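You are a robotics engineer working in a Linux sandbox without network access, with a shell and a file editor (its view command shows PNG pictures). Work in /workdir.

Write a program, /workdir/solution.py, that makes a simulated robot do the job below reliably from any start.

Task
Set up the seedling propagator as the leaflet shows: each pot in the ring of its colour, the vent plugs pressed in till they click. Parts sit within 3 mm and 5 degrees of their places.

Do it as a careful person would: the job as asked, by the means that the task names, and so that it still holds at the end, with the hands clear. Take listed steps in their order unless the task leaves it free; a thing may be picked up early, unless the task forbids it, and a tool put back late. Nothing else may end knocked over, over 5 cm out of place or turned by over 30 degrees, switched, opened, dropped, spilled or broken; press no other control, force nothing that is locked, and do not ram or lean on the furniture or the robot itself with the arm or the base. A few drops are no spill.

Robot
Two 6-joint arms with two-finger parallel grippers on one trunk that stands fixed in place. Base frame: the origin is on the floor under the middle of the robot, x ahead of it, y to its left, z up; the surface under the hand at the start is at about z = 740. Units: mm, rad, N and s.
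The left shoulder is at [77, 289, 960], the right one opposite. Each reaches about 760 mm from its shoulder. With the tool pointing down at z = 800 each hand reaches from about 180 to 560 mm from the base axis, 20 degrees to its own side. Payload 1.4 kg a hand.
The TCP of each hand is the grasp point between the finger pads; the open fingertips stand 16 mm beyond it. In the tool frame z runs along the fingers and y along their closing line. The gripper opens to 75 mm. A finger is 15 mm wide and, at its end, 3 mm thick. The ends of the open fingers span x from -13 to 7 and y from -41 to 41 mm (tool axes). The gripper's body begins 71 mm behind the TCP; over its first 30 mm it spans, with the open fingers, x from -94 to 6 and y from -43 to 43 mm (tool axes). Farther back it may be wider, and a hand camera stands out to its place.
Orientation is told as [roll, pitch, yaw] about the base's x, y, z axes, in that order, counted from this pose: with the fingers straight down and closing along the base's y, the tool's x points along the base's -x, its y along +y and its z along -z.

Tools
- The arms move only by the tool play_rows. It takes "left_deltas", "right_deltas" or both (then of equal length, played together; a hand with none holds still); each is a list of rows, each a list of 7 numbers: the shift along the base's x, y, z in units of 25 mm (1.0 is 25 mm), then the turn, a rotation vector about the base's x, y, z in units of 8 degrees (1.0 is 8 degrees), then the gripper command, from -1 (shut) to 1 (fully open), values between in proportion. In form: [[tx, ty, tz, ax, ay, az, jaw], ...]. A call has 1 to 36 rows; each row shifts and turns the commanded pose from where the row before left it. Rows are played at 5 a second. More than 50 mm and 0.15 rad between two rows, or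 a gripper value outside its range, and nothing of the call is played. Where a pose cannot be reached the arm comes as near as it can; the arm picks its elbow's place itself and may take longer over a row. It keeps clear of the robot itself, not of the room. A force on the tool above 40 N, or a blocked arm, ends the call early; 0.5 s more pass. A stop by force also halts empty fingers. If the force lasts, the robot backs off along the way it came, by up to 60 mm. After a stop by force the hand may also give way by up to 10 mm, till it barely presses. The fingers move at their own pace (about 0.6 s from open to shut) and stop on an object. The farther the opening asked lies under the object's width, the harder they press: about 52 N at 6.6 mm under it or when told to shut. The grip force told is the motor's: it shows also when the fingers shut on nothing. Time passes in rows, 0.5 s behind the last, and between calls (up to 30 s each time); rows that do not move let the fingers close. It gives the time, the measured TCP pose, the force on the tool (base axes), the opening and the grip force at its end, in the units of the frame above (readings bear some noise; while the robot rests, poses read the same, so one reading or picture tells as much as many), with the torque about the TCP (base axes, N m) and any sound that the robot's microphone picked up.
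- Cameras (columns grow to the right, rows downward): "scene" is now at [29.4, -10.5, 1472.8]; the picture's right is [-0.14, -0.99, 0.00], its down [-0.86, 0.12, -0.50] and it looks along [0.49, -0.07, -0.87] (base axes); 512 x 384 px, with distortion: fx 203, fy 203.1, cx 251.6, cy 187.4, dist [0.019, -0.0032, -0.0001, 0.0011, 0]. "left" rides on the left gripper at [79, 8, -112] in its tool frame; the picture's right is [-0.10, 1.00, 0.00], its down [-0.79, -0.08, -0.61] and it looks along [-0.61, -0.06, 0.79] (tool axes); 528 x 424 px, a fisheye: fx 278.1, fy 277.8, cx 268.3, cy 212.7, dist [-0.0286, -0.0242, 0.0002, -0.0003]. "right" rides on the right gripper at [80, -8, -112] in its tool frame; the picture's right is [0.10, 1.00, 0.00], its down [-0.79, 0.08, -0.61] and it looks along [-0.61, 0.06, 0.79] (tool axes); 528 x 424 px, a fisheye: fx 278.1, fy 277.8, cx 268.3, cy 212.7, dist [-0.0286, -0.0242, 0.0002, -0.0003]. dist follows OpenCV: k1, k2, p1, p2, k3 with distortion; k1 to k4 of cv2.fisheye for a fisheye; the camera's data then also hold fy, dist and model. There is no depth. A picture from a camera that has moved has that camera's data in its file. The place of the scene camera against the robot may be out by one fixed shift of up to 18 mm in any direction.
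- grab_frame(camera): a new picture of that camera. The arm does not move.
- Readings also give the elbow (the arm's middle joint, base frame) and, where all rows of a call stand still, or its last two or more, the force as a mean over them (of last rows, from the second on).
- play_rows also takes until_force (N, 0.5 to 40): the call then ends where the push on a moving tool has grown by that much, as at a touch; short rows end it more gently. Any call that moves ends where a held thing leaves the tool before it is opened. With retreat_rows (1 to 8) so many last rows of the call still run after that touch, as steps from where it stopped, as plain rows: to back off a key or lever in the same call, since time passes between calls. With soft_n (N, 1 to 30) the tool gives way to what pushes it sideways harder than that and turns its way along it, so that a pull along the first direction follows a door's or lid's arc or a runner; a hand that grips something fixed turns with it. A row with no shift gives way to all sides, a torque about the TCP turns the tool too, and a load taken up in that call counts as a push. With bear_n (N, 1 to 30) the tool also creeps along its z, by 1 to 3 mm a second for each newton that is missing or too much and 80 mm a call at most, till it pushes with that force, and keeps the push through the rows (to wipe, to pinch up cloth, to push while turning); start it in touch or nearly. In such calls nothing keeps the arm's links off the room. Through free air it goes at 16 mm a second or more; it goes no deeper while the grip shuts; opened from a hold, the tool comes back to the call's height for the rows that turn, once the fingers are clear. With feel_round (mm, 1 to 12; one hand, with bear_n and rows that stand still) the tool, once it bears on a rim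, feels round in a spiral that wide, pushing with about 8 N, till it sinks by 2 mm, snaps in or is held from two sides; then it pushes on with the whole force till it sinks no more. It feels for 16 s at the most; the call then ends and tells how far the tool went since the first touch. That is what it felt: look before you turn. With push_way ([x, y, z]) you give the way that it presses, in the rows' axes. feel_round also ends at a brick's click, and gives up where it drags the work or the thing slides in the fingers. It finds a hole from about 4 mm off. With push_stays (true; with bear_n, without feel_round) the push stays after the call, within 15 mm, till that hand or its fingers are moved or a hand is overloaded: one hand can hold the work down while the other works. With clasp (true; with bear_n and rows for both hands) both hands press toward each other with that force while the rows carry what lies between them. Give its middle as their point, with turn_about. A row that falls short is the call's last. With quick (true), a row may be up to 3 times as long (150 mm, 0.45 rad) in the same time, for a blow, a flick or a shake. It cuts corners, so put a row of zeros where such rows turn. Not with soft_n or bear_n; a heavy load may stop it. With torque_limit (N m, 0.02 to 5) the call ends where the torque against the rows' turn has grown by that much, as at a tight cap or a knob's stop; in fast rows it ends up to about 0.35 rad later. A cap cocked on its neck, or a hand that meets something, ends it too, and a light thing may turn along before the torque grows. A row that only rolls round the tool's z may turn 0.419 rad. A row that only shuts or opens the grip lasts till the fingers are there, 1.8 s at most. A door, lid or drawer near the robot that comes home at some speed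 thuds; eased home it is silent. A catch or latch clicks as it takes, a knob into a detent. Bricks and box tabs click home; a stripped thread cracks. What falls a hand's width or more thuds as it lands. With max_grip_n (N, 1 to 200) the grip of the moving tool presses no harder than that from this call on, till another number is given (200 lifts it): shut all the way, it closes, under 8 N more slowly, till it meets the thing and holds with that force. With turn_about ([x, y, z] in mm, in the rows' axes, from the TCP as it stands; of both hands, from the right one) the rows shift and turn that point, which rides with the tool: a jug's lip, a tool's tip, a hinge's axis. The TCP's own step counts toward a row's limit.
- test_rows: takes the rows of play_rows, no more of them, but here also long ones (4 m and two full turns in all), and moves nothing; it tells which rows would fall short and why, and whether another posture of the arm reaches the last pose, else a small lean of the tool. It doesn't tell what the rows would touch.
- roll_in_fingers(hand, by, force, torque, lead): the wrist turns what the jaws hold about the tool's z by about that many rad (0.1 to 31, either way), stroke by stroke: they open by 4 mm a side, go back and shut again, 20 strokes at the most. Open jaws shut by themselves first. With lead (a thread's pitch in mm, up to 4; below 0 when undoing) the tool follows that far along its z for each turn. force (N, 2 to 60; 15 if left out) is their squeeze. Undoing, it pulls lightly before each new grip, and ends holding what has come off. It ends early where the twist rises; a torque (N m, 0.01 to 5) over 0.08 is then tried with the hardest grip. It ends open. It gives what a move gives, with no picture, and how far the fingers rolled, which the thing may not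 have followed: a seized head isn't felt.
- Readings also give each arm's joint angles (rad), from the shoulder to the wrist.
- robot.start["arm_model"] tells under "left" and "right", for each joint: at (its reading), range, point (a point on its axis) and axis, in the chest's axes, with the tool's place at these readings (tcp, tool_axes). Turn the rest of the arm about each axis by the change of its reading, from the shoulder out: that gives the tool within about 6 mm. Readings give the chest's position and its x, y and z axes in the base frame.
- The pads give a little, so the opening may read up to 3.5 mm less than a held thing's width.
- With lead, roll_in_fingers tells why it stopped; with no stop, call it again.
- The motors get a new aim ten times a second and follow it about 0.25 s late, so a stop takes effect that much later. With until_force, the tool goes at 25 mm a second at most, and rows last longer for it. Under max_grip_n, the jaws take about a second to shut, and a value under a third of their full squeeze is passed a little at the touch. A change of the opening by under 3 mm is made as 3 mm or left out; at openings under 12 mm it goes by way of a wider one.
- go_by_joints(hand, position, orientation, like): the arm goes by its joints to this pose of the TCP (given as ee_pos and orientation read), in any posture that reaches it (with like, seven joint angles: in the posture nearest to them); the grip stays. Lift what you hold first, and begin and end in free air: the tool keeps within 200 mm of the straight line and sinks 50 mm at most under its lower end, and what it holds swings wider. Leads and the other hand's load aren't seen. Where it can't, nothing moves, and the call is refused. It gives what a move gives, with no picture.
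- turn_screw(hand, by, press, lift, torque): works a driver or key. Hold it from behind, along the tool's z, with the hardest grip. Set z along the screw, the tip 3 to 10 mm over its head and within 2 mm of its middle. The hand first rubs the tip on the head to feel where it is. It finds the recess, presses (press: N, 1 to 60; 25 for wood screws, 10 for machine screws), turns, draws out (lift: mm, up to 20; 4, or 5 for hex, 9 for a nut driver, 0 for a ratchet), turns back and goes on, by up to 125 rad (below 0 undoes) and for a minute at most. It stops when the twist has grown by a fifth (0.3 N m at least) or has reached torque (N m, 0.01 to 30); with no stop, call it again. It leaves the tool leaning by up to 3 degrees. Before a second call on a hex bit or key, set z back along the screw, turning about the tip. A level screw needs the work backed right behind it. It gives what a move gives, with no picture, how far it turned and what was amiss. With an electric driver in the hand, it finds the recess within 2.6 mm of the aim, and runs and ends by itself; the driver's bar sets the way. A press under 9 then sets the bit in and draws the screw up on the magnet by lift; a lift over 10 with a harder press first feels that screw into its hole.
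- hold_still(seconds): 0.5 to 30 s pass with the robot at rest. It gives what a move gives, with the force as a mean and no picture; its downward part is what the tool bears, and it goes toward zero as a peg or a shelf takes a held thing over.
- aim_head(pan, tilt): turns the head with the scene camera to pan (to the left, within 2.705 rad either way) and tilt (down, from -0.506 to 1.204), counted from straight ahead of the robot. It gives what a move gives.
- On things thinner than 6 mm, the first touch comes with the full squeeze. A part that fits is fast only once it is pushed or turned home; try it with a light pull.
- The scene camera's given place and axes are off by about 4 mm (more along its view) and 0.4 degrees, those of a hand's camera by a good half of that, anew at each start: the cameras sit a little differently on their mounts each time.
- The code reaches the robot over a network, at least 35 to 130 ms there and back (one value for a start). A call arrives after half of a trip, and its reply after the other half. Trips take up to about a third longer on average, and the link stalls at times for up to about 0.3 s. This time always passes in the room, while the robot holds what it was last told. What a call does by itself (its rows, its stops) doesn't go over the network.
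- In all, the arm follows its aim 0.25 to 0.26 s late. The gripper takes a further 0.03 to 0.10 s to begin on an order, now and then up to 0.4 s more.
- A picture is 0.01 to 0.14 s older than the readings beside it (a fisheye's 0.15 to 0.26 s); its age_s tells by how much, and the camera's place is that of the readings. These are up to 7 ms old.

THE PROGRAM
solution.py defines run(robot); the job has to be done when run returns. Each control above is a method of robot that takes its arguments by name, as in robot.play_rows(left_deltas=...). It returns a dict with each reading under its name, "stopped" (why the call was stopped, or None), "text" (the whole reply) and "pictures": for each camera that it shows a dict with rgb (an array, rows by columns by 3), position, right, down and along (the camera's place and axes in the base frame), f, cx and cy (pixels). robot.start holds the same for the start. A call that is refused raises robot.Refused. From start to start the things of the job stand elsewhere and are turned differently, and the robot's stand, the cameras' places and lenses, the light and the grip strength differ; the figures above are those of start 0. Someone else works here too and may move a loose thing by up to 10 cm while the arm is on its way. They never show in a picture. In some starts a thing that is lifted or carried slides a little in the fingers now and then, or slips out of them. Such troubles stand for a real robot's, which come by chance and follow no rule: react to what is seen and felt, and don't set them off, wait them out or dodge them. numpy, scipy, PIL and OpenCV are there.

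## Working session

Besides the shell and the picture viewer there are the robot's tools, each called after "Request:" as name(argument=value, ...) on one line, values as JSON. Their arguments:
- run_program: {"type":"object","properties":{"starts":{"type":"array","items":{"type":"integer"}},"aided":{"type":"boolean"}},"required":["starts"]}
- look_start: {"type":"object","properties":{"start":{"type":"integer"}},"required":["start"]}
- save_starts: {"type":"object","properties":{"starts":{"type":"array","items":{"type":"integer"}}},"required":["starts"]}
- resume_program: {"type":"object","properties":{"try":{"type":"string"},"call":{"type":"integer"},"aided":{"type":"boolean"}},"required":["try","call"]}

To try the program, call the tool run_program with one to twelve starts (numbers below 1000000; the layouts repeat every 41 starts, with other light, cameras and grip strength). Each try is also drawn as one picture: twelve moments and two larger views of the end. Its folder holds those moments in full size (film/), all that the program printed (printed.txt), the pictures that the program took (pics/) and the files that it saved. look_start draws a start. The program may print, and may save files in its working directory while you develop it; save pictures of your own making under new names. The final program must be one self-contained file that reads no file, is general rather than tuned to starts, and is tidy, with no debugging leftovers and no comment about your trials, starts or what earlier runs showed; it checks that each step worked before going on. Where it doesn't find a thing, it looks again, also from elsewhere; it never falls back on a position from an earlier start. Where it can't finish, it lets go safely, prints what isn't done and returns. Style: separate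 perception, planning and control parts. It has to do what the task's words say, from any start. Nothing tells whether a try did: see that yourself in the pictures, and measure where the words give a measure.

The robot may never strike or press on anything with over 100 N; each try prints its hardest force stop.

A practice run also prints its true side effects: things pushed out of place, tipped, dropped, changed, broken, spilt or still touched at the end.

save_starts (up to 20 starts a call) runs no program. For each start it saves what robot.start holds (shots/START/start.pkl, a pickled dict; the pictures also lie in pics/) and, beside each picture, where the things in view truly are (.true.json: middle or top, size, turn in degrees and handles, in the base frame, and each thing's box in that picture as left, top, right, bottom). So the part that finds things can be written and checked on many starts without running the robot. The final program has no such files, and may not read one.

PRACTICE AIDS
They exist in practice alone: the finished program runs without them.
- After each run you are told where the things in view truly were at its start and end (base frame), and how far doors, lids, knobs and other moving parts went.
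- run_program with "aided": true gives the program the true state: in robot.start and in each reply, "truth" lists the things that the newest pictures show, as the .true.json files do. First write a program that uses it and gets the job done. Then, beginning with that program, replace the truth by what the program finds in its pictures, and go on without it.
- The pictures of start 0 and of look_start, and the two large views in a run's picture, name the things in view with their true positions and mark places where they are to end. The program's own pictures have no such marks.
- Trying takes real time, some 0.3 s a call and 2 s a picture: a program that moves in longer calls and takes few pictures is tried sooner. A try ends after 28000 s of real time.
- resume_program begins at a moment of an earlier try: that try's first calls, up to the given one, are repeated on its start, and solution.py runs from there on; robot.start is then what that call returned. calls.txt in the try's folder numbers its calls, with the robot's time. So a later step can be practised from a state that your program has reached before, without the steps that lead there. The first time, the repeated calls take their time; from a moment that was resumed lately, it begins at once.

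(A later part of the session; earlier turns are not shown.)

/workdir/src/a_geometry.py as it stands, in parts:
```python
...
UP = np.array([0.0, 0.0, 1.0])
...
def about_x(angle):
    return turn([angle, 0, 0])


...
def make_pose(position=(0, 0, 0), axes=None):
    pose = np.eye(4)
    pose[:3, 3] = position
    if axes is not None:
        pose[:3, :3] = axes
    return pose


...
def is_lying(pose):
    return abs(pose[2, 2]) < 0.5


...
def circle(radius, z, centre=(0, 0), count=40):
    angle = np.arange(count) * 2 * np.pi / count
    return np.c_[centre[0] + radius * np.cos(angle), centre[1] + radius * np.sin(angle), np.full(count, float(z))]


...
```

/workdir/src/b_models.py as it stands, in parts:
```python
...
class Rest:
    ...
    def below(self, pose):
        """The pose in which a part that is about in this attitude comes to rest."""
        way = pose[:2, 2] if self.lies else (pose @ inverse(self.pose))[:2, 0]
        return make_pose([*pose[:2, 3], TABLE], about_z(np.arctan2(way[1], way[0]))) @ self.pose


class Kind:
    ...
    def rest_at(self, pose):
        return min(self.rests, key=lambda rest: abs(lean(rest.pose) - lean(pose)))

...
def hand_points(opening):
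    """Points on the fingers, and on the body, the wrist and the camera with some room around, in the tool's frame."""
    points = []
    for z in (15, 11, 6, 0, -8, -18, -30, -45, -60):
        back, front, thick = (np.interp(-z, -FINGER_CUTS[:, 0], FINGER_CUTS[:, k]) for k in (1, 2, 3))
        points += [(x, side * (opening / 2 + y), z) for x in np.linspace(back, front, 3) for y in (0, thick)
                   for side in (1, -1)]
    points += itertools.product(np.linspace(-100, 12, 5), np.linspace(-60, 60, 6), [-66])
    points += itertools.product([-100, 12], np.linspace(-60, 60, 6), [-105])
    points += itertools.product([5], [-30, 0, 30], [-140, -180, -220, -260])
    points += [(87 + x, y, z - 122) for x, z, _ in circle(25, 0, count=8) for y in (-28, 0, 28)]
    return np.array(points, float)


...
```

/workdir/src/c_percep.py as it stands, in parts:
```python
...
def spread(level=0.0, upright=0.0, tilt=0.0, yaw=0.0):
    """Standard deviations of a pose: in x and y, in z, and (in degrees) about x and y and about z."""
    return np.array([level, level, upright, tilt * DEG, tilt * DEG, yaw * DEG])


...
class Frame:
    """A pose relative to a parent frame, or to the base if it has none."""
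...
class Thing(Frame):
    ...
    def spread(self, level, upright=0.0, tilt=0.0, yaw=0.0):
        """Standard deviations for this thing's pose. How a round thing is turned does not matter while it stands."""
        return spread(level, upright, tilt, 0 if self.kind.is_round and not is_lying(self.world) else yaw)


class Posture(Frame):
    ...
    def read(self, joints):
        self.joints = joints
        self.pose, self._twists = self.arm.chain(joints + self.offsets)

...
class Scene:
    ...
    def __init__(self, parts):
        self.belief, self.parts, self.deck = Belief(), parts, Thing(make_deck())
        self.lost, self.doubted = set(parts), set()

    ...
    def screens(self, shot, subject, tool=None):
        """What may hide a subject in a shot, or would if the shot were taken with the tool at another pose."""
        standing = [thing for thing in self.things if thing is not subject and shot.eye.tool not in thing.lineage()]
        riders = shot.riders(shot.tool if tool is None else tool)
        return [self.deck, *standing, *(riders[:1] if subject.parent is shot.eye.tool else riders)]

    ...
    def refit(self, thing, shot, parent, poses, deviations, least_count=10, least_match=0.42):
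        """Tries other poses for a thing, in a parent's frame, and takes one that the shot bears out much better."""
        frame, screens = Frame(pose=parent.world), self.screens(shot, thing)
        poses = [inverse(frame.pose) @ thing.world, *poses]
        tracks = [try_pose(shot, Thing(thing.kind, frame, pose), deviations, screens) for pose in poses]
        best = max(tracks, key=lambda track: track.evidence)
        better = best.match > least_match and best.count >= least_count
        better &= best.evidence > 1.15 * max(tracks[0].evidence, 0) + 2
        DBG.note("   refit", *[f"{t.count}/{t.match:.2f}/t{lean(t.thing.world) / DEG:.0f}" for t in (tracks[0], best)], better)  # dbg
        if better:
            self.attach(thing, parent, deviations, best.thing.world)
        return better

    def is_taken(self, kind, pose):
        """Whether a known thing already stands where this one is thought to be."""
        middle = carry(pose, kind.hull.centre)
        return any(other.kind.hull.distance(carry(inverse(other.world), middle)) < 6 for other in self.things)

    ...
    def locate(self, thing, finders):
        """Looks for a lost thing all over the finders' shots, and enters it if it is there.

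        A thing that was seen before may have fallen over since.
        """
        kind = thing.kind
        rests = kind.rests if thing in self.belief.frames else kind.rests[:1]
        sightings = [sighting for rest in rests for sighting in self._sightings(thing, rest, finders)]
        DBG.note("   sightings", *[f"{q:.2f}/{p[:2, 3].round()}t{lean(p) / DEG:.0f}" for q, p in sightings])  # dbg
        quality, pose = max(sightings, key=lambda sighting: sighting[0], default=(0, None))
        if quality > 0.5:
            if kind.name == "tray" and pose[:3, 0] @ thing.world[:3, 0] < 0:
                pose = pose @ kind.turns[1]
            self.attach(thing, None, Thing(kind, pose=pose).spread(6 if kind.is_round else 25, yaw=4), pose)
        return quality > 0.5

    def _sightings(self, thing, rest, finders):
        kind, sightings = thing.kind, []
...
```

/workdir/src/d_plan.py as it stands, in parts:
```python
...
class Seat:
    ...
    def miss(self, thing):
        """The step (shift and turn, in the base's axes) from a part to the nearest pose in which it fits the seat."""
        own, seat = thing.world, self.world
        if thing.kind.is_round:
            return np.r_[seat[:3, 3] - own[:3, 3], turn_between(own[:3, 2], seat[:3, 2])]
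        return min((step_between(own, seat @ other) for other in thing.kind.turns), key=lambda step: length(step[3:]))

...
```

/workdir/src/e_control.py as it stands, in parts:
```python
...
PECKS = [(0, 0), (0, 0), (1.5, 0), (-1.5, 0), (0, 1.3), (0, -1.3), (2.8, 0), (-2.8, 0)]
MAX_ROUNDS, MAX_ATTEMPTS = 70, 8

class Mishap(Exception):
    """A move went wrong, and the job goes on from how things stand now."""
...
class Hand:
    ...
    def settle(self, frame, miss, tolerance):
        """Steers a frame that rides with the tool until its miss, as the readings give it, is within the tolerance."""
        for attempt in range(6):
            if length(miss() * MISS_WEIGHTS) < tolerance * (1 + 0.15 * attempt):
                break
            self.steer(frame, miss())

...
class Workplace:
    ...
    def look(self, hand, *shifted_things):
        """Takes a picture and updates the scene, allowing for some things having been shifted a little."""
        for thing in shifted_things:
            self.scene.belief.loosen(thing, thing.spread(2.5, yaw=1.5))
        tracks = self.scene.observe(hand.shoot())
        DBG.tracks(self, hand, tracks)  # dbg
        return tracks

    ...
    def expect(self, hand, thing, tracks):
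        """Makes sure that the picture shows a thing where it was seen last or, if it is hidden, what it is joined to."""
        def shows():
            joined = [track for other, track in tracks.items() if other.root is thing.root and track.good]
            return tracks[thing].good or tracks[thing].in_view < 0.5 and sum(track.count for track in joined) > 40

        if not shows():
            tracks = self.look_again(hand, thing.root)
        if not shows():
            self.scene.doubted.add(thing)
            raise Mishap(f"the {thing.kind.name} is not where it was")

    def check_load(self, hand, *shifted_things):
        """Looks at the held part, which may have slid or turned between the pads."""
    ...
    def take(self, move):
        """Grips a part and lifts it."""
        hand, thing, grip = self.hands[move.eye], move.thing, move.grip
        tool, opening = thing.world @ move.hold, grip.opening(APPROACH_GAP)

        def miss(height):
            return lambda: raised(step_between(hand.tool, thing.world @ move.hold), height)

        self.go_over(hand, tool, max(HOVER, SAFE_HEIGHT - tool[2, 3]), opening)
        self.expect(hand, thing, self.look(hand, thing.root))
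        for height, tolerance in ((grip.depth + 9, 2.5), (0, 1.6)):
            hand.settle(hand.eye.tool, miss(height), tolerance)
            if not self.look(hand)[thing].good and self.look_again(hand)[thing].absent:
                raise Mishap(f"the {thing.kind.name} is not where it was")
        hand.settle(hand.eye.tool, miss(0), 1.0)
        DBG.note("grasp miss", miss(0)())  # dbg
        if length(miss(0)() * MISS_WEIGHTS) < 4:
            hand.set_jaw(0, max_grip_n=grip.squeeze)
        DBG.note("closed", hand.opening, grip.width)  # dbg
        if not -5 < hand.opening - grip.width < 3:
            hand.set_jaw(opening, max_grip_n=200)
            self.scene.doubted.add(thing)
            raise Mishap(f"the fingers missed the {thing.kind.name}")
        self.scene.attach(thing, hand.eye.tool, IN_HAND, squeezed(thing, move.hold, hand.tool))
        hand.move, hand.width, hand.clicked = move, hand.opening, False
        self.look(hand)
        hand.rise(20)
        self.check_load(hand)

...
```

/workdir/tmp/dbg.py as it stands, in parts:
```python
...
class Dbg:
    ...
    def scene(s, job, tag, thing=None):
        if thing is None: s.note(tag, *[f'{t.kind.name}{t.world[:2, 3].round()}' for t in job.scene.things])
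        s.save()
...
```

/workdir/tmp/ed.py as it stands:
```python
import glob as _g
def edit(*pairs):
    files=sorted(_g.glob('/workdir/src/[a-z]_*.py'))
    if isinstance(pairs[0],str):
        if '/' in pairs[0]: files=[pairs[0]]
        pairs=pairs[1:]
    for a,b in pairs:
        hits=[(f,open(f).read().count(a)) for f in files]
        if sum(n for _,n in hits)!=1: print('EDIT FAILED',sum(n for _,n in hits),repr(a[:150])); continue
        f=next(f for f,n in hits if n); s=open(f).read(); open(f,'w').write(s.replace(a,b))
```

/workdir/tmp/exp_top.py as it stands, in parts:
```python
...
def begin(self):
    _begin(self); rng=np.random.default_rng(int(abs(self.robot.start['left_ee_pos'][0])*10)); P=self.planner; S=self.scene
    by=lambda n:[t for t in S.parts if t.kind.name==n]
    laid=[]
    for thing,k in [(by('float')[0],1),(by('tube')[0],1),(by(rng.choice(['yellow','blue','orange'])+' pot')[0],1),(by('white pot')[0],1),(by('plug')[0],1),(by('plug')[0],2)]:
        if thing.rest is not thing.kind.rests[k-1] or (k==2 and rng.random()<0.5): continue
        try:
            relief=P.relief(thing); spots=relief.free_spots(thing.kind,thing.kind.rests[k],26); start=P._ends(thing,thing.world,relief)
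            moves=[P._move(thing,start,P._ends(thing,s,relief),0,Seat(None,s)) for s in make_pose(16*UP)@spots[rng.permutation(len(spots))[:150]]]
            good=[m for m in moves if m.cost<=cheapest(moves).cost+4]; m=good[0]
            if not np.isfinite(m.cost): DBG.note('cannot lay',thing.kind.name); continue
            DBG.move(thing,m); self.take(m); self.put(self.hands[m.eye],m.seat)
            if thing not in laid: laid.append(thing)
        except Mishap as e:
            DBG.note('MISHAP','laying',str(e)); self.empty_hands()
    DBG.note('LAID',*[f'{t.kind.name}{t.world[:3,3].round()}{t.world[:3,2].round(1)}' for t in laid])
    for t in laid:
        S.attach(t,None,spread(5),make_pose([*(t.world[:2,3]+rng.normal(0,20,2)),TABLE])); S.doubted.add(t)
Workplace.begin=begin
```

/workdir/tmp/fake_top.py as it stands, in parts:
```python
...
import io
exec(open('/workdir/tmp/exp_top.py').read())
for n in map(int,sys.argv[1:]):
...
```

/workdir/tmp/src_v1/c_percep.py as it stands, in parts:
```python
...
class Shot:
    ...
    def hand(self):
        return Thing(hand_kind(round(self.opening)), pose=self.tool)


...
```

View /workdir/tmp/m.png

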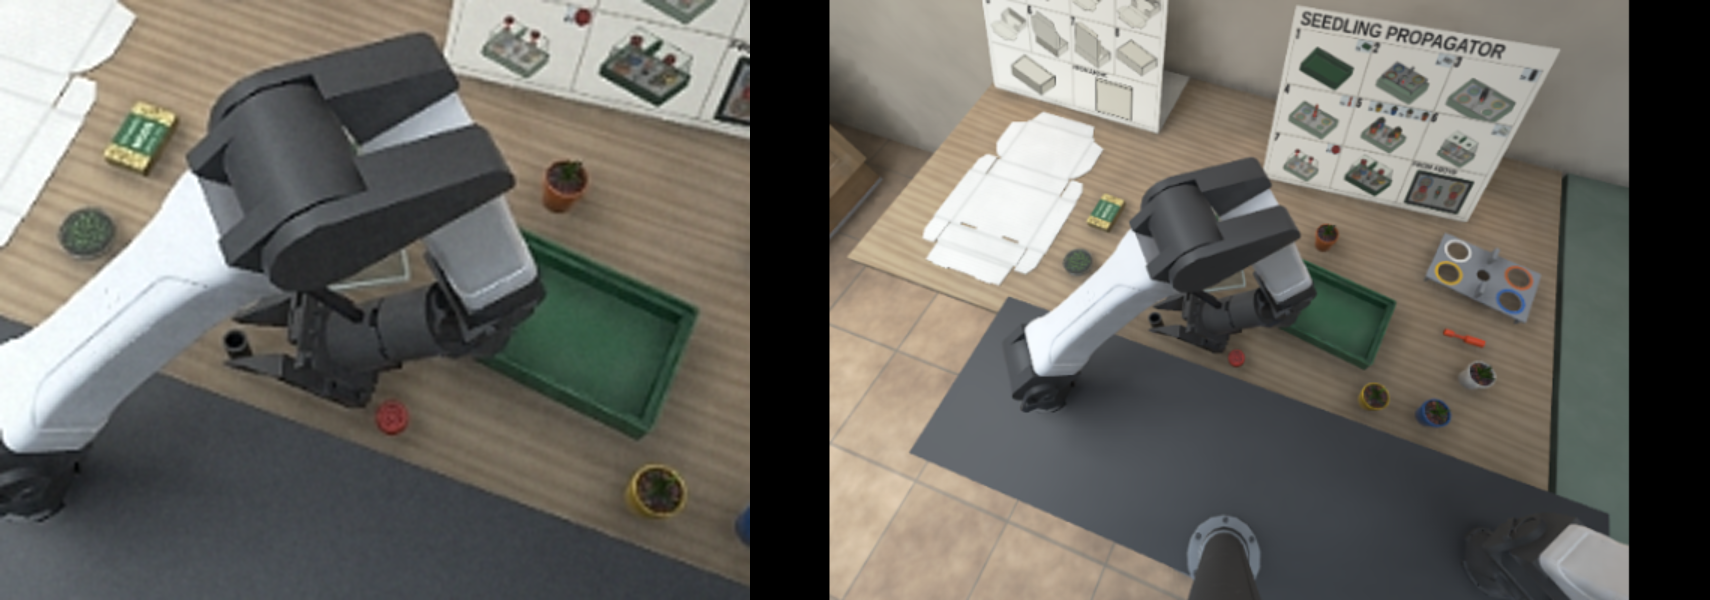

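```bash
cd /workdir && export OMP_NUM_THREADS=1 OPENBLAS_NUM_THREADS=1 && python - <<'E'
exec(open('tmp/ed.py').read())
edit(
('''    points += [(87 + x, y, z - 122)''','''    points += [(x, y, z) for x, y, _ in circle(90, 0, (-44, 0), 14)[3:12] for z in (-132, -200)]
    points += [(87 + x, y, z - 122)'''),
("        self.lost, self.doubted = set(parts), set()","        self.lost, self.doubted, self.fallen = set(parts), set(), set()"),
('''        frame, screens = Frame(pose=parent.world), self.screens(shot, thing)''','''        frame, screens = Frame(pose=parent.world) if parent else Frame(), self.screens(shot, thing)'''),
('''    def is_taken(self, kind, pose):''','''    def turn_over(self, thing, shot):
        """Tests whether a fallen part whose ends look alike from afar points the other way, and corrects that."""
        if thing not in self.fallen or len(thing.kind.rests) < 3:
            return False
        pose = thing.world @ make_pose(thing.kind.height * UP, about_x(np.pi))
        return self.refit(thing, shot, None, [thing.kind.rest_at(pose).below(pose)], thing.spread(3, 0.5, 0, 3), 10, 0.6)

    def is_taken(self, kind, pose):'''),
('''        A thing that was seen before may have fallen over since.
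        """
        kind = thing.kind
        rests = kind.rests if thing in self.belief.frames else kind.rests[:1]
''','''        A thing that was seen before may lie on its side now, and one that has fallen may even stand on its head.
        """
        kind = thing.kind
        rests = kind.rests[:3 if thing in self.fallen else 2 if thing in self.belief.frames else 1]
'''),
('''spread(6 if kind.is_round else 25, yaw=4), pose)
''','''spread(6 if kind.is_round else 25, yaw=4), pose)
            if is_lying(pose):
                self.fallen.add(thing)
'''),
('''                self.scene.doubted.add(thing)
                hand.move = None
''','''                self.scene.doubted.add(thing)
                self.scene.fallen.add(thing)
                hand.move = None
'''),
('''        self.expect(hand, thing, self.look(hand, thing.root))
        for height, tolerance in ((grip.depth + 9, 2.5), (0, 1.6)):
            hand.settle(hand.eye.tool, miss(height), tolerance)
''','''        self.expect(hand, thing, self.look(hand, thing.root))
        for height, tolerance in ((grip.depth + 9, 2.5), (0, 1.6)):
            if self.scene.turn_over(thing, hand.shot):
                raise Mishap(f"the {thing.kind.name} points the other way")
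            hand.settle(hand.eye.tool, miss(height), tolerance)
'''),
("MAX_ROUNDS, MAX_ATTEMPTS = 70, 8","MAX_ROUNDS, MAX_ATTEMPTS = 80, 10"),
)
s=open('tmp/exp_top.py').read().replace("S.doubted.add(t)","S.doubted.add(t); S.fallen.add(t)"); open('tmp/exp_top.py','w').write(s)
E
cat tmp/fakeall.sh; bash tmp/fakeall.sh 2>&1 | sed 's/sim [0-9]* calls [0-9]* pics [0-9]* //' | cut -c1-260
```

```text
export OMP_NUM_THREADS=1 OPENBLAS_NUM_THREADS=1; cd /workdir
python tmp/fake.py $(seq 0 2 28) > tmp/f0.txt 2>&1 &
python tmp/fake.py $(seq 1 2 29) > tmp/f1.txt 2>&1; wait
cat tmp/f0.txt tmp/f1.txt | sort -n | sed -E 's/ [a-z]{2}:[lr][0-9]+\/-?[0-9]+\([012]\.[0-9]\)( |$)/ /g; s/ [a-z]{2}:[lr][0-9]+\/-?[0-9]+\([012]\.[0-9]\)( |$)/ /g; s/ [a-z]{2}:[lr][0-9]+\/-?[0-9]+\([012]\.[0-9]\)( |$)/ /g; s/calls.*cpu//' | cut -c1-400
0 sim 558  20 tr:r10/15(8.3)> do:l47/35(2.8) 
1 sim 516  11 or:r42/35(3.2) do:l47/40(9.0)> do:r47/35(3.0) 
2 sim 488  20 do:r13/35(2.7) 
3 sim 549  16 do:l47/10(0.0) 
4 sim 489  17 tu:r22/-10(5.1) pl:r28/10(0.0)
5 sim 735  31 tr:r10/20(28.7)> bl:r42/10(3.2)> ye:r42/10(3.5)> ra:r26/45(6.8)> pl:l28/20(3.4)> do:l13/55(10.8)> pl:l28/20(4.2)> 
6 sim 534  21 ra:r26/25(4.1) do:l13/25(5.6)> 
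7 sim 539  17 do:l47/25(0.9) 
8 sim 570  15 tr:r10/15(14.8)> do:l13/45(16.7)> do:r13/50(9.0)> 
9 sim 518  26 do:l47/25(0.8) 
10 sim 534  21 do:l13/25(1.0) pl:r28/-10(4.5) 
11 sim 528  18 do:l13/10(0.1) 
12 sim 482  23 ye:r42/40(4.6) 
13 sim 576  25 wh:r42/50(8.1)> do:l47/35(11.7)> do:l13/45(7.3) pl:l28/40(4.4)
14 sim 568  16 tr:r10/15(16.3)> ra:r7/40(4.3) do:l47/20(4.0)> 
15 sim 558  15 tr:l10/25(18.3)> ra:r26/40(7.6) or:r42/35(3.0) pl:l28/35(3.8)
16 sim 510  14 do:l13/40(5.1) 
17 sim 603  19 tu:l22/35(3.2) wh:l42/45(7.5) ye:r42/10(4.1)> do:l13/40(4.9) 
18 sim 494  16 do:l47/40(4.4) 
19 sim 526  17 do:l13/20(0.4) 
20 sim 512  13 do:l13/10(3.9)> 
21 sim 538  17 do:l13/15(0.2) 
22 sim 566  24 ra:r7/35(3.9) do:l47/25(4.0)> pl:r28/50(8.4)> 
23 sim 560  23 ye:r42/40(5.5)> 
24 sim 510  24 do:l47/10(0.0) 
25 sim 498  23 do:l13/20(0.7) 
26 sim 561  26 wh:r42/10(3.1)> ra:r16/45(20.0)> ye:r42/40(4.4) do:l13/45(8.2)> 
27 sim 526  17 ra:r26/25(3.7)> or:r42/35(3.3) 
28 sim 568  26 tu:r22/-45(5.7)> fl:r12/-50(5.4)> bl:r42/-10(3.6) 
29 sim 475  26 or:r42/-10(5.0) 
```

```bash
cd /workdir && ls && ls src tmp runs | head -150 && wc -l src/*.py
```

```text
build.py
pics
runs
shots
solution.py
src
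start0
tmp
runs:
002_start1
004_start3
005_start3
006_start3
007_start3
007_start44
008_start3
009_start3
010_start0
010_start12
010_start15
010_start17
010_start26
010_start5
011_start11
011_start24
011_start3
012_start11
012_start24
012_start3
013_start24
014_start11
015_start24
016_start11
016_start17
016_start26
016_start3
017_start1
017_start10
017_start15
017_start17
017_start21
017_start26
017_start4
017_start5
018_start12
018_start13
018_start14
018_start15
018_start17
018_start22
018_start23
018_start26
018_start28
018_start29
018_start5
018_start8
019_start12
019_start14
020_start12
020_start14
021_start14
022_start1
022_start12
022_start14
022_start15
022_start17
022_start22
022_start25
022_start26
022_start28
022_start5
023_start1
023_start12
023_start14
023_start17
023_start22
023_start26
023_start28
023_start5
024_start7
025_start3
025_start7
026_start11
026_start7
027_start11

src:
a_geometry.py
b_models.py
c_percep.py
d_plan.py
e_control.py

tmp:
G.json
G2.json
armerr.py
armerr2.py
asheld.py
band.py
base.py
c_percep_old.py
corner.py
creep.py
dbg.py
dettest.py
dev.py
dimfit.py
ed.py
exp1.py
exp2.py
exp3.py
exp_osc.py
exp_see.py
exp_top.py
f0.txt
f1.txt
f_old.txt
fake.py
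fake_lie.py
fake_lie2.py
fake_top.py
fakeall.sh
fing.py
finger.pkl
fingerfit.py
geo.py
geomfit.py
geomfit2.py
jcheck.py
kin.py
kinds_dev.py
kp.py
lagfit.py
late.py
layouts.pkl
links.py
m.png
m1.png
m2.png
m3.png
mont.py
o1.txt
o2.txt
osc.py
plantest.py
plays.py
plot.py
plot2.py
potstat.py
rackfit.py
rackviews.pkl
refit.py
refit2.py
rep.py
s1.pkl
s2.pkl
sagtest.py
   199 src/a_geometry.py
   278 src/b_models.py
   647 src/c_percep.py
   391 src/d_plan.py
   599 src/e_control.py
  2114 total
```

```bash
cd /workdir && cat src/a_*.py src/b_*.py
```

```text
"""Sets up the seedling propagator: rack, gauge tube, float, four pots, dome and two vent plugs.

The file has four parts: models (geometry of the parts and of the arms), perception (finding the parts and fitting
their outlines to the pictures), planning (grasps, free places and paths) and control (moves and the job's steps).
Units are mm and rad. A pose is a 4 x 4 matrix.
"""
import collections
import contextlib
import functools
import itertools

import cv2
import numpy as np
from scipy import ndimage
from scipy.spatial import ConvexHull
from scipy.spatial.transform import Rotation

TABLE = 740.0
DEG = np.pi / 180
UP = np.array([0.0, 0.0, 1.0])
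FINGERS_DOWN = np.diag([-1.0, 1.0, -1.0])
PAD_MIDDLE = np.array([1.0, 0.0, 8.0])

# The kit's measures that say where the parts go.
TRAY_FLOOR, LEDGE, RIM, PLATE, TUBE_FLOOR, ROOF, STUB = 4.0, 26.0, 34.0, 22.0, 4.0, 78.4, 6.0
RINGS = {"yellow": (56, 27), "white": (56, -27), "blue": (-56, 27), "orange": (-56, -27)}
VENTS = (55.2, -55.2)
LEAFLET_HALF, LEAFLET_HEIGHT, LEAFLET_LEAN = 210.0, 265.0, 27 * DEG
# The front edge of the deck on which the arms stand.
DECK_FRONT, DECK_TOP = 161.0, 860.0

NEAR, FAR = 0.08, -0.08
COLOURS = ["green", "blue", "yellow", "orange", "coral", "red", "pale", "white", "light", "dark"]


# ======================================================================================================================
# Models
# ======================================================================================================================

def turn(vector):
    return cv2.Rodrigues(np.asarray(vector, float))[0]


def turn_vector(matrix):
    return Rotation.from_matrix(matrix).as_rotvec()


def turn_between(start, end):
    """The shortest turn, as a vector, that takes one unit vector to another."""
    axis = np.cross(start, end)
    return unit(axis) * np.arctan2(length(axis), start @ end)


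def about_x(angle):
    return turn([angle, 0, 0])


def about_y(angle):
    return turn([0, angle, 0])


def about_z(angle):
    return turn([0, 0, angle])


def make_pose(position=(0, 0, 0), axes=None):
    pose = np.eye(4)
    pose[:3, 3] = position
    if axes is not None:
        pose[:3, :3] = axes
    return pose


def inverse(pose):
    return make_pose(-pose[:3, :3].T @ pose[:3, 3], pose[:3, :3].T)


def carry(pose, points):
    """Points, given in a pose's frame, in its parent's frame. One point may be given with many poses."""
    return np.asarray(points, float) @ np.swapaxes(pose[..., :3, :3], -1, -2) + pose[..., :3, 3]


def shifted(pose, shift):
    return make_pose(pose[:3, 3] + shift, pose[:3, :3])


def nudged(pose, step):
    """The pose after a shift (step[:3]) and a turn about its own origin (step[3:]), both in its parent's axes."""
    return make_pose(pose[:3, 3] + step[:3], turn(step[3:]) @ pose[:3, :3])


def step_between(start, end):
    return np.r_[end[:3, 3] - start[:3, 3], turn_vector(end[:3, :3] @ start[:3, :3].T)]


def heading(pose):
    return np.arctan2(pose[1, 0], pose[0, 0])


def lean(pose):
    return np.arccos(np.clip(pose[2, 2], -1, 1))


def is_lying(pose):
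    return abs(pose[2, 2]) < 0.5


def length(vector):
    return np.linalg.norm(vector, axis=-1)


def unit(vector):
    return vector / np.maximum(length(vector), 1e-9)[..., None]


def ramp(value, start, end):
    return np.clip((value - start) / (end - start), 0, 1)


def circle(radius, z, centre=(0, 0), count=40):
    angle = np.arange(count) * 2 * np.pi / count
    return np.c_[centre[0] + radius * np.cos(angle), centre[1] + radius * np.sin(angle), np.full(count, float(z))]


def rectangle(half_x, half_y, z):
    return np.array([[half_x, half_y, z], [-half_x, half_y, z], [-half_x, -half_y, z], [half_x, -half_y, z]], float)


def along_line(corners, eye, spacing):
    """Points on a closed line at even steps of the angle of sight, with the line's direction at each."""
    sides = np.roll(corners, -1, 0) - corners
    sight = corners + sides / 2 - eye
    ends = np.r_[0, np.cumsum(length(np.cross(sides, unit(sight))) / length(sight) + 1e-9)]
    count = int(np.clip(ends[-1] / spacing, 8, 160))
    marks = (np.arange(count) + 0.5) * ends[-1] / count
    side = np.searchsorted(ends, marks) - 1
    part = (marks - ends[side]) / (ends[side + 1] - ends[side])
    return corners[side] + sides[side] * part[:, None], unit(sides[side])


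class Solid:
    """A convex piece of a part. Its outline is looked for in pictures if it has a colour."""

    def __init__(self, vertices, colour=None, clear=False):
        self.vertices = np.asarray(vertices, float)
        self.colour, self.clear = colour, clear
        self.planes = np.unique(ConvexHull(self.vertices).equations.round(5), axis=0)
        self.centre = (self.vertices.min(0) + self.vertices.max(0)) / 2
        self.radius = length(self.vertices - self.centre).max()

    def distance(self, points):
        """About the distance of points from the solid, below zero inside it."""
        return (points @ self.planes[:, :3].T + self.planes[:, 3]).max(-1)

    def blocks(self, eye, points, grown):
        """Which of the sight lines from the eye to the points pass through the solid, grown by a margin."""
        sight = points - eye
        near = length(np.cross(unit(sight), self.centre - eye)) < self.radius + 2 * abs(grown)
        if near.any():
            height = self.planes[:, :3] @ eye + self.planes[:, 3] - grown
            rate = sight[near] @ self.planes[:, :3].T
            crossing = -height / np.where(np.abs(rate) < 1e-9, 1e-9, rate)
            enter = np.where(rate <= -1e-9, crossing, 0).max(1)
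            leave = np.where(rate > -1e-9, crossing, 1).min(1)
            near[near] = enter < leave
        return near

    def outline(self, eye):
        """The vertices on the solid's silhouette, in order."""
        along = unit(self.centre - eye)
        side = unit(np.cross(along, [0.31, 0.95, 0.04]))
        sight = self.vertices - eye
        flat = sight @ np.array([side, np.cross(along, side)]).T / np.maximum(sight @ along, 1)[:, None]
        return self.vertices[cv2.convexHull(flat.astype(np.float32), returnPoints=False).ravel()]


def box(xs, ys, zs, colour=None, clear=False):
    return Solid(list(itertools.product(xs, ys, zs)), colour, clear)


def lathe(profile, colour=None, count=40):
    """A convex solid of revolution, from (radius, height) pairs."""
    return Solid(np.vstack([circle(radius, z, count=count) for radius, z in profile]), colour)


class Mark:
    """A closed level line on a part that shows as an edge, with a colour on its inner or its outer side.

    With facing above (or below) zero it is used just where its outward normal points toward (or away from) the eye by
    that much. Some marks are used just from within some distance, or within some range of the sight line's steepness.
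    """

    def __init__(self, corners, colour, inside, facing=0.0, within=np.inf, steep=(0.04, 1)):
        self.corners, self.colour, self.inside = corners, colour, inside
        self.facing, self.within, self.steep = facing, within, steep

    def shows_from(self, eye):
        sight = eye - self.corners.mean(0)
        return self.steep[0] < unit(sight)[2] <= self.steep[1] and length(sight) < self.within


class Grip:
    """A way to hold a part: where, along which line and how hard the fingers close, and how low their tips go."""

    def __init__(self, place, azimuth, width, low, top, squeeze=200, cost=0.0):
        self.place, self.azimuth, self.width, self.low, self.top = place, azimuth, width, low, top
        self.squeeze, self.cost, self.depth = squeeze, cost, top - low

    def opening(self, gap):
        return min(round(self.width + gap), 75)

    def tool(self, tilt):
        """The tool's pose in the part's frame, leaning by the tilt about the closing line."""
        axes = about_z(self.azimuth - np.pi / 2) @ about_y(-tilt) @ FINGERS_DOWN
        height = self.low + 7 * (np.cos(tilt) + abs(np.sin(tilt)))
        return make_pose(np.r_[self.place, height] - axes @ PAD_MIDDLE, axes)


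class Rest:
    """A way in which a part rests on the table: its pose in a level frame below its origin, and grips in that frame."""

    def __init__(self, vertices, leaning, grips):
        vertices = vertices @ about_y(leaning).T
        self.pose, self.grips = make_pose(-vertices[:, 2].min() * UP, about_y(leaning)), grips
        self.bounds, self.lies = np.c_[vertices.min(0), vertices.max(0)][:2], is_lying(self.pose)

    def sole(self, margin):
        """Points all over the part's footprint, widened by a margin, in the part's frame."""
        xs, ys = (np.linspace(low, high, int((high - low) / 18) + 2) for low, high in self.bounds + [-margin, margin])
        return carry(inverse(self.pose), list(itertools.product(xs, ys, [0])))

    def below(self, pose):
        """The pose in which a part that is about in this attitude comes to rest."""
        way = pose[:2, 2] if self.lies else (pose @ inverse(self.pose))[:2, 0]
        return make_pose([*pose[:2, 3], TABLE], about_z(np.arctan2(way[1], way[0]))) @ self.pose


class Kind:
    """The shape of a part. Its frame has the origin in the middle of its foot, x along its length and z up."""

    def __init__(self, name, solids, marks=(), grips=(), is_round=False, bulk=None, veil=None, backdrops=(), snaps=False):
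        self.name, self.solids, self.marks, self.is_round = name, solids, marks, is_round
        self.bulk, self.veil, self.backdrops, self.snaps = bulk or solids, veil, backdrops, snaps
        self.vertices = np.vstack([solid.vertices for solid in solids])
        self.hull = box(*np.c_[self.vertices.min(0), self.vertices.max(0)])
        self.height, self.is_flat = self.vertices[:, 2].max(), bool(backdrops)
        self.rests = [Rest(self.vertices, 0, grips)]
        self.turns = np.array([make_pose(axes=about_z(a * DEG)) for a in range(0, 360, 15 if is_round else 180)])

    def may_lie(self, leaning, waist):
        """Adds that the part may lie on its side, where it is gripped across at some height of its own."""
        rest, upright = Rest(self.vertices, leaning * DEG, []), self.rests[0].grips[0]
        x, y, z = carry(rest.pose, waist * UP)
        rest.grips = [Grip((x, y), side * np.pi / 2, upright.width, max(z - 10, 1.8), 2 * z, upright.squeeze)
                      for side in (1, -1)]
        self.rests.append(rest)
        return self

    def may_stand_on_head(self, low, top):
        self.rests.append(Rest(self.vertices, np.pi, [Grip((0, 0), 0, self.rests[0].grips[0].width, low, top)]))
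        return self

    def rest_at(self, pose):
        return min(self.rests, key=lambda rest: abs(lean(rest.pose) - lean(pose)))

    def edges(self, eye, spacing):
        """The edge points that the part does not hide itself: places, directions, outward ways and colours."""
        found = []
        for solid in (solid for solid in self.solids if solid.colour):
            points, ways = along_line(solid.outline(eye), eye, spacing)
            outward = unit(np.cross(ways, points - eye))
            outward *= np.sign(((points - solid.centre) * outward).sum(1))[:, None]
            beside, keep = points + 0.8 * outward, np.ones(len(points), bool)
            for other in (other for other in self.solids if other is not solid):
                if other.colour == solid.colour:
                    keep &= ~other.blocks(eye, eye + 3 * (beside - eye), 0)
                elif not other.clear and not solid.clear:
                    keep &= ~other.blocks(eye, beside, 0)
            found.append((points[keep], ways[keep], outward[keep], np.full(keep.sum(), COLOURS.index(solid.colour))))
        for mark in (mark for mark in self.marks if mark.shows_from(eye)):
            points, ways = along_line(mark.corners, eye, spacing)
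            outward = np.cross(ways, UP)
            keep = np.sign(mark.facing) * (unit(eye - points) * outward).sum(1) >= abs(mark.facing)
            for other in (other for other in self.solids if not other.clear):
                keep &= ~other.blocks(eye, points + 3.5 * unit(eye - points), 0.3)
            outward = outward if mark.inside else -outward
            found.append((points[keep], ways[keep], outward[keep], np.full(keep.sum(), COLOURS.index(mark.colour))))
        return [np.concatenate(column) for column in zip(*found)]


def bevelled_box(half_x, half_y, low, high, bevel, colour, clear=False):
    rings = [rectangle(half_x - dx, half_y - dy, z) for z in (low, high - bevel) for dx, dy in ((bevel, 0), (0, bevel))]
    return Solid(np.vstack([*rings, rectangle(half_x - bevel, half_y - bevel, high)]), colour, clear)


def make_tray():
    solids = [bevelled_box(101, 66, 0, RIM, 1.6, "green", clear=True), box((-100, 100), (-65, 65), (0, TRAY_FLOOR - 1))]
    grips = []
    for side in (1, -1):
        for inner_x, inner_y, top in ((97.8, 63, RIM - 0.3), (91, 55.8, LEDGE)):
            solids += [box((side * inner_x, side * 100), (-65, 65), (0, top)),
                       box((-100, 100), (side * inner_y, side * 65), (0, top))]
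        grips += [Grip((side * 96, 0), 0, 10, 12, RIM), Grip((0, side * 61), np.pi / 2, 10, 12, RIM)]
    steps = [(97.8, 63, RIM, False), (97.8, 63, LEDGE, True), (91, 55.8, LEDGE, False), (91, 55.8, TRAY_FLOOR, True)]
    marks = [Mark(rectangle(x, y, z), "light", inside, FAR, 300) for x, y, z, inside in steps]
    return Kind("tray", solids, marks, grips, bulk=solids[1:])


def make_rack():
    """The rack is held by a tab or, where those are out of reach, by the edge of its plate beside a hole."""
    solids, grips = [box((-89.6, 89.6), (-54.55, 54.55), (PLATE - 1, PLATE), "pale")], []
    for side in (1, -1):
        solids += [box((-3.5, 3.5), (side * 26, side * 52), (PLATE, 44))]
        solids += [box((x - 4, x + 4), (side * 46, side * 53), (0, PLATE - 1)) for x in (-84, 84)]
        grips += [Grip((0, side * 39), 0, 7, 28, 44), Grip((0, side * 39), np.pi / 2, 26, 28, 44)]
    marks = [Mark(circle(11.75, PLATE), "light", False, NEAR)]
    for colour, (x, y) in RINGS.items():
        marks += [Mark(circle(24.5, PLATE + 0.2, (x, y)), colour, True),
                  Mark(circle(19.25, PLATE + 0.2, (x, y)), colour, False, NEAR)]
        grips += [Grip((np.sign(x) * 81, y), 0, 16, 12, PLATE, cost=6),
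                  Grip((x, np.sign(y) * 49), np.pi / 2, 10, 12, PLATE, cost=6)]
    rings = [Solid(np.vstack([circle(24.5, z, RINGS[colour], 16) for z in (PLATE - 1, PLATE)]), colour) for colour in RINGS]
    return Kind("rack", solids, marks, grips, backdrops=[solids[0], *rings])


def make_dome():
    shell = Solid(np.vstack([rectangle(95.1, 59.6, 0), rectangle(95.1, 59.6, 10.5), rectangle(87.4, 52.8, ROOF + 0.6)]),
                  "pale", clear=True)
    marks = [Mark(rectangle(95.1, 59.6, 10.5), "light", True, FAR), Mark(rectangle(93.8, 59.1, 10.5), "light", False, NEAR)]
    for x in VENTS:
        marks += [Mark(circle(14, ROOF, (x, 0)), "green", True), Mark(circle(9.55, ROOF, (x, 0)), "green", False)]
    return Kind("dome", [shell, bevelled_box(6.5, 23.55, ROOF + 0.6, 100, 1.2, "green")], marks,
                [Grip((0, 0), 0, 13, 84, 100), Grip((0, 0), np.pi / 2, 47, 84, 100)], veil=shell)


def make_pot(colour):
    shade = "pale" if colour == "white" else colour
    solids = [lathe([(15.4, 0), (19.1, 33.6)], shade), lathe([(21, 33.6), (21, 43.3)], shade),
              lathe([(3, 43.3), (15, 56), (12, 68)], count=10)]
    inner, outer = circle(18.9, 43.3), circle(21, 43.3)
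    marks = [Mark(inner, colour, False, 0.35, 260), Mark(inner, colour, False, within=260, steep=(0.92, 1))]
    if colour == "white":
        marks = [Mark(inner, colour, False, within=260), Mark(outer, colour, True, within=260)]
    return Kind(colour + " pot", solids, marks, [Grip((0, 0), 0, 42, 29, 45, 30)], True).may_lie(80.5, 38.5)


def make_tube():
    solids = [lathe([(9.6, 0), (10.88, 1.2), (10.88, 43.7), (10.55, 44)], "dark")]
    marks = [Mark(circle(7.3, 42.5), "dark", True, FAR, steep=(0.04, 0.9)),
             Mark(circle(8.1, 43.8), "dark", True, steep=(0.9, 1))]
    return Kind("tube", solids, marks, [Grip((0, 0), 0, 22, 30, 44)], True).may_lie(90, 34).may_stand_on_head(24, 44)


def make_float():
    solids = [lathe([(6.4, 0), (6.77, 0.6), (6.77, 30.1), (3.1, 31.1)], "coral"), lathe([(3.1, 31), (3.1, 50)], "coral"),
              lathe([(3.1, 49.5), (5.83, 51.8), (5.83, 65.3), (5.1, 66)], "coral")]
    return Kind("float", solids, [], [Grip((0, 0), 0, 12, 52, 66)], True).may_lie(90, 58)


def make_plug():
    solids = [lathe([(13.8, STUB - 0.3), (13.8, 18.5), (12.3, 20)], "red"), lathe([(9, 0), (9, STUB)], "red")]
    marks = [Mark(circle(radius, 20), "dark", inside, 0, 210, (0.3, 1)) for radius, inside in ((9.6, True), (7.9, False))]
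    plug = Kind("plug", solids, marks, [Grip((0, 0), 0, 28, 10, 20)], True, snaps=True)
    return plug.may_lie(90, 14).may_stand_on_head(3, 20)


def make_deck():
    return Kind("deck", [box((-100, DECK_FRONT), (-455, 455), (DECK_TOP - 20, DECK_TOP))])


class OpenFingers:
    """The outline of the open fingers, as the hand's own camera sees it."""
    name, solids, is_round, is_flat = "fingers", (), False, False
    OUTLINE = np.array([[-46.9, 1.95, -32.8], [-7.05, 0, 13.9], [7.9, 0, 14.1], [6.6, 3.04, 12], [6.1, 7.72, -12.1],
                        [7.3, 22.65, -51.3]])

    def __init__(self, opening):
        self.outlines = [(self.OUTLINE + [0, opening / 2, 0]) * [1, side, 1] for side in (1, -1)]

    def edges(self, eye, spacing):
        found = []
        for outline, k in itertools.product(self.outlines, (0, 3, 4)):
            points = np.linspace(outline[k], outline[k + 1], 32)[3:-3]
            ways = np.tile(unit(outline[k + 1] - outline[k]), (len(points), 1))
            outward = unit(np.cross(ways, points - eye))
            outward *= np.sign(outward[:, 1] * outline[0, 1])[:, None] * (1 if k else -1)
            found.append((points, ways, outward, np.full(len(points), COLOURS.index("dark"))))
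        return [np.concatenate(column) for column in zip(*found)]


# Level cuts through a finger: z, the ends in x, and the thickness.
FINGER_CUTS = np.array([[15, -7, 8, 3], [-12, -29, 7, 8], [-51, -62, 7, 23], [-70, -80, 7, 24]], float)


@functools.lru_cache(maxsize=None)
def hand_kind(opening):
    """The fingers and the gripper's body in the tool's frame."""
    solids = [box((-94, 8), (-60, 60), (-101, -68))]
    for side, cuts in itertools.product((1, -1), (FINGER_CUTS[:2], FINGER_CUTS[1:])):
        solids.append(Solid([(x, side * (opening / 2 + y), z) for z, *xs, thick in cuts for x in xs for y in (0, thick)]))
    return Kind("hand", solids)


@functools.lru_cache(maxsize=None)
def hand_points(opening):
    """Points on the fingers, and on the body, the wrist and the camera with some room around, in the tool's frame."""
    points = []
    for z in (15, 11, 6, 0, -8, -18, -30, -45, -60):
        back, front, thick = (np.interp(-z, -FINGER_CUTS[:, 0], FINGER_CUTS[:, k]) for k in (1, 2, 3))
        points += [(x, side * (opening / 2 + y), z) for x in np.linspace(back, front, 3) for y in (0, thick)
                   for side in (1, -1)]
    points += itertools.product(np.linspace(-100, 12, 5), np.linspace(-60, 60, 6), [-66])
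    points += itertools.product([-100, 12], np.linspace(-60, 60, 6), [-105])
    points += itertools.product([5], [-30, 0, 30], [-140, -180, -220, -260])
    points += [(x, y, z) for x, y, _ in circle(90, 0, (-44, 0), 14)[3:12] for z in (-132, -200)]
    points += [(87 + x, y, z - 122) for x, z, _ in circle(25, 0, count=8) for y in (-28, 0, 28)]
    return np.array(points, float)


class Arm:
    """The kinematics of one arm."""
    LIMITS = np.array([[-2.583, 3.019], [-1.536, 2.059], [0.42, 3.054], [-1.536, 1.536], [0.035, 3.107], [-2.059, 2.059]])
    STIFFNESS = 1000 * np.array([80.0, 80, 80, 10, 10, 10])
    SHOULDER, UPPER, FORE, WRIST, TOOL = 20, 264, np.array([245, 0, 60]), 74, np.array([44, 0, 166.3])
    FLANGE = np.array([[0, 0, 1], [0, 1, 0], [-1, 0, 0]], float)

    def __init__(self, side):
        self.side, self.sign = side, 1 if side == "left" else -1
        self.base = np.array([60.0, 300 * self.sign, 960])

    def chain(self, joints):
        """The tool's pose, and the twist that each joint gives it (velocity at the origin, then the axis)."""
        ways = np.array([[0, 0, -self.sign], [0, 1, 0], [0, 1, 0], [0, 1, 0], [0, 0, self.sign], [-self.sign, 0, 0]])
        links = [[self.SHOULDER, 0, 0], [0, 0, self.UPPER], self.FORE, [self.WRIST, 0, 0], [0, 0, 0],
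                 self.FLANGE @ self.TOOL]
        point, axes, points, lines = self.base, np.eye(3), [], []
        for angle, way, link in zip(joints - np.array([0, 0, 1, 0, 1, 0]) * np.pi / 2, ways, links):
            points.append(point)
            lines.append(axes @ way)
            axes = axes @ turn(angle * way)
            point = point + axes @ link
        return make_pose(point, axes @ self.FLANGE), np.c_[np.cross(points, lines), lines].T

    def forward(self, joints):
        return self.chain(joints)[0]

    def jacobian(self, joints, point):
        """How a point that rides with the tool shifts, and how the tool turns, with each joint."""
        twists = self.chain(joints)[1]
        return np.vstack([twists[:3] + np.cross(twists[3:].T, point).T, twists[3:]])

    def inverse(self, poses):
        """The joints for one or many poses of the tool. Where a pose is out of reach, the elbow is past its limit."""
        axes = poses[..., :3, :3]
        x, y, z = np.moveaxis(poses[..., :3, 3] - axes @ self.TOOL - self.base, -1, 0)
        yaw = np.arctan2(y, x)
        cos, sin, flange = np.cos(yaw)[..., None], np.sin(yaw)[..., None], axes @ self.FLANGE.T
        ahead, aside = cos * flange[..., 0, :] + sin * flange[..., 1, :], cos * flange[..., 1, :] - sin * flange[..., 0, :]
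        pitch = np.arctan2(-flange[..., 2, 0], ahead[..., 0])
        out, up = np.hypot(x, y) - self.SHOULDER - self.WRIST * np.cos(pitch), z + self.WRIST * np.sin(pitch)
        fore = length(self.FORE)
        stretch = (out ** 2 + up ** 2 - self.UPPER ** 2 - fore ** 2) / (2 * self.UPPER * fore)
        bend = np.arccos(np.clip(stretch, -1, 0.989)) - np.clip(7 * (stretch - 0.989), 0, 2)
        shoulder = np.arctan2(out, up) - np.arctan2(fore * np.sin(bend), self.UPPER + fore * np.cos(bend))
        elbow = bend + np.arctan2(self.FORE[2], self.FORE[0])
        return np.stack([-self.sign * yaw, shoulder, elbow, pitch - shoulder - elbow + np.pi / 2,
                         np.pi / 2 + self.sign * np.arcsin(np.clip(aside[..., 0], -1, 1)),
                         -self.sign * np.arctan2(-aside[..., 2], aside[..., 1])], -1)

    def margin(self, joints):
        """How far the joints are from the nearest limit; the stretched arm counts as one."""
        return np.minimum(joints - self.LIMITS[:, 0], self.LIMITS[:, 1] - joints).min(-1)

    def within(self, joints, elbow=0.46):
        """The joints with the hand drawn in till the elbow is bent this much, and kept off their limits."""
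        joints = joints + np.maximum(elbow - joints[..., 2:3], 0) * np.array([0, -0.49, 1, -0.51, 0, 0])
        return np.clip(joints, self.LIMITS[:, 0] + 0.04, self.LIMITS[:, 1] - 0.04)
```

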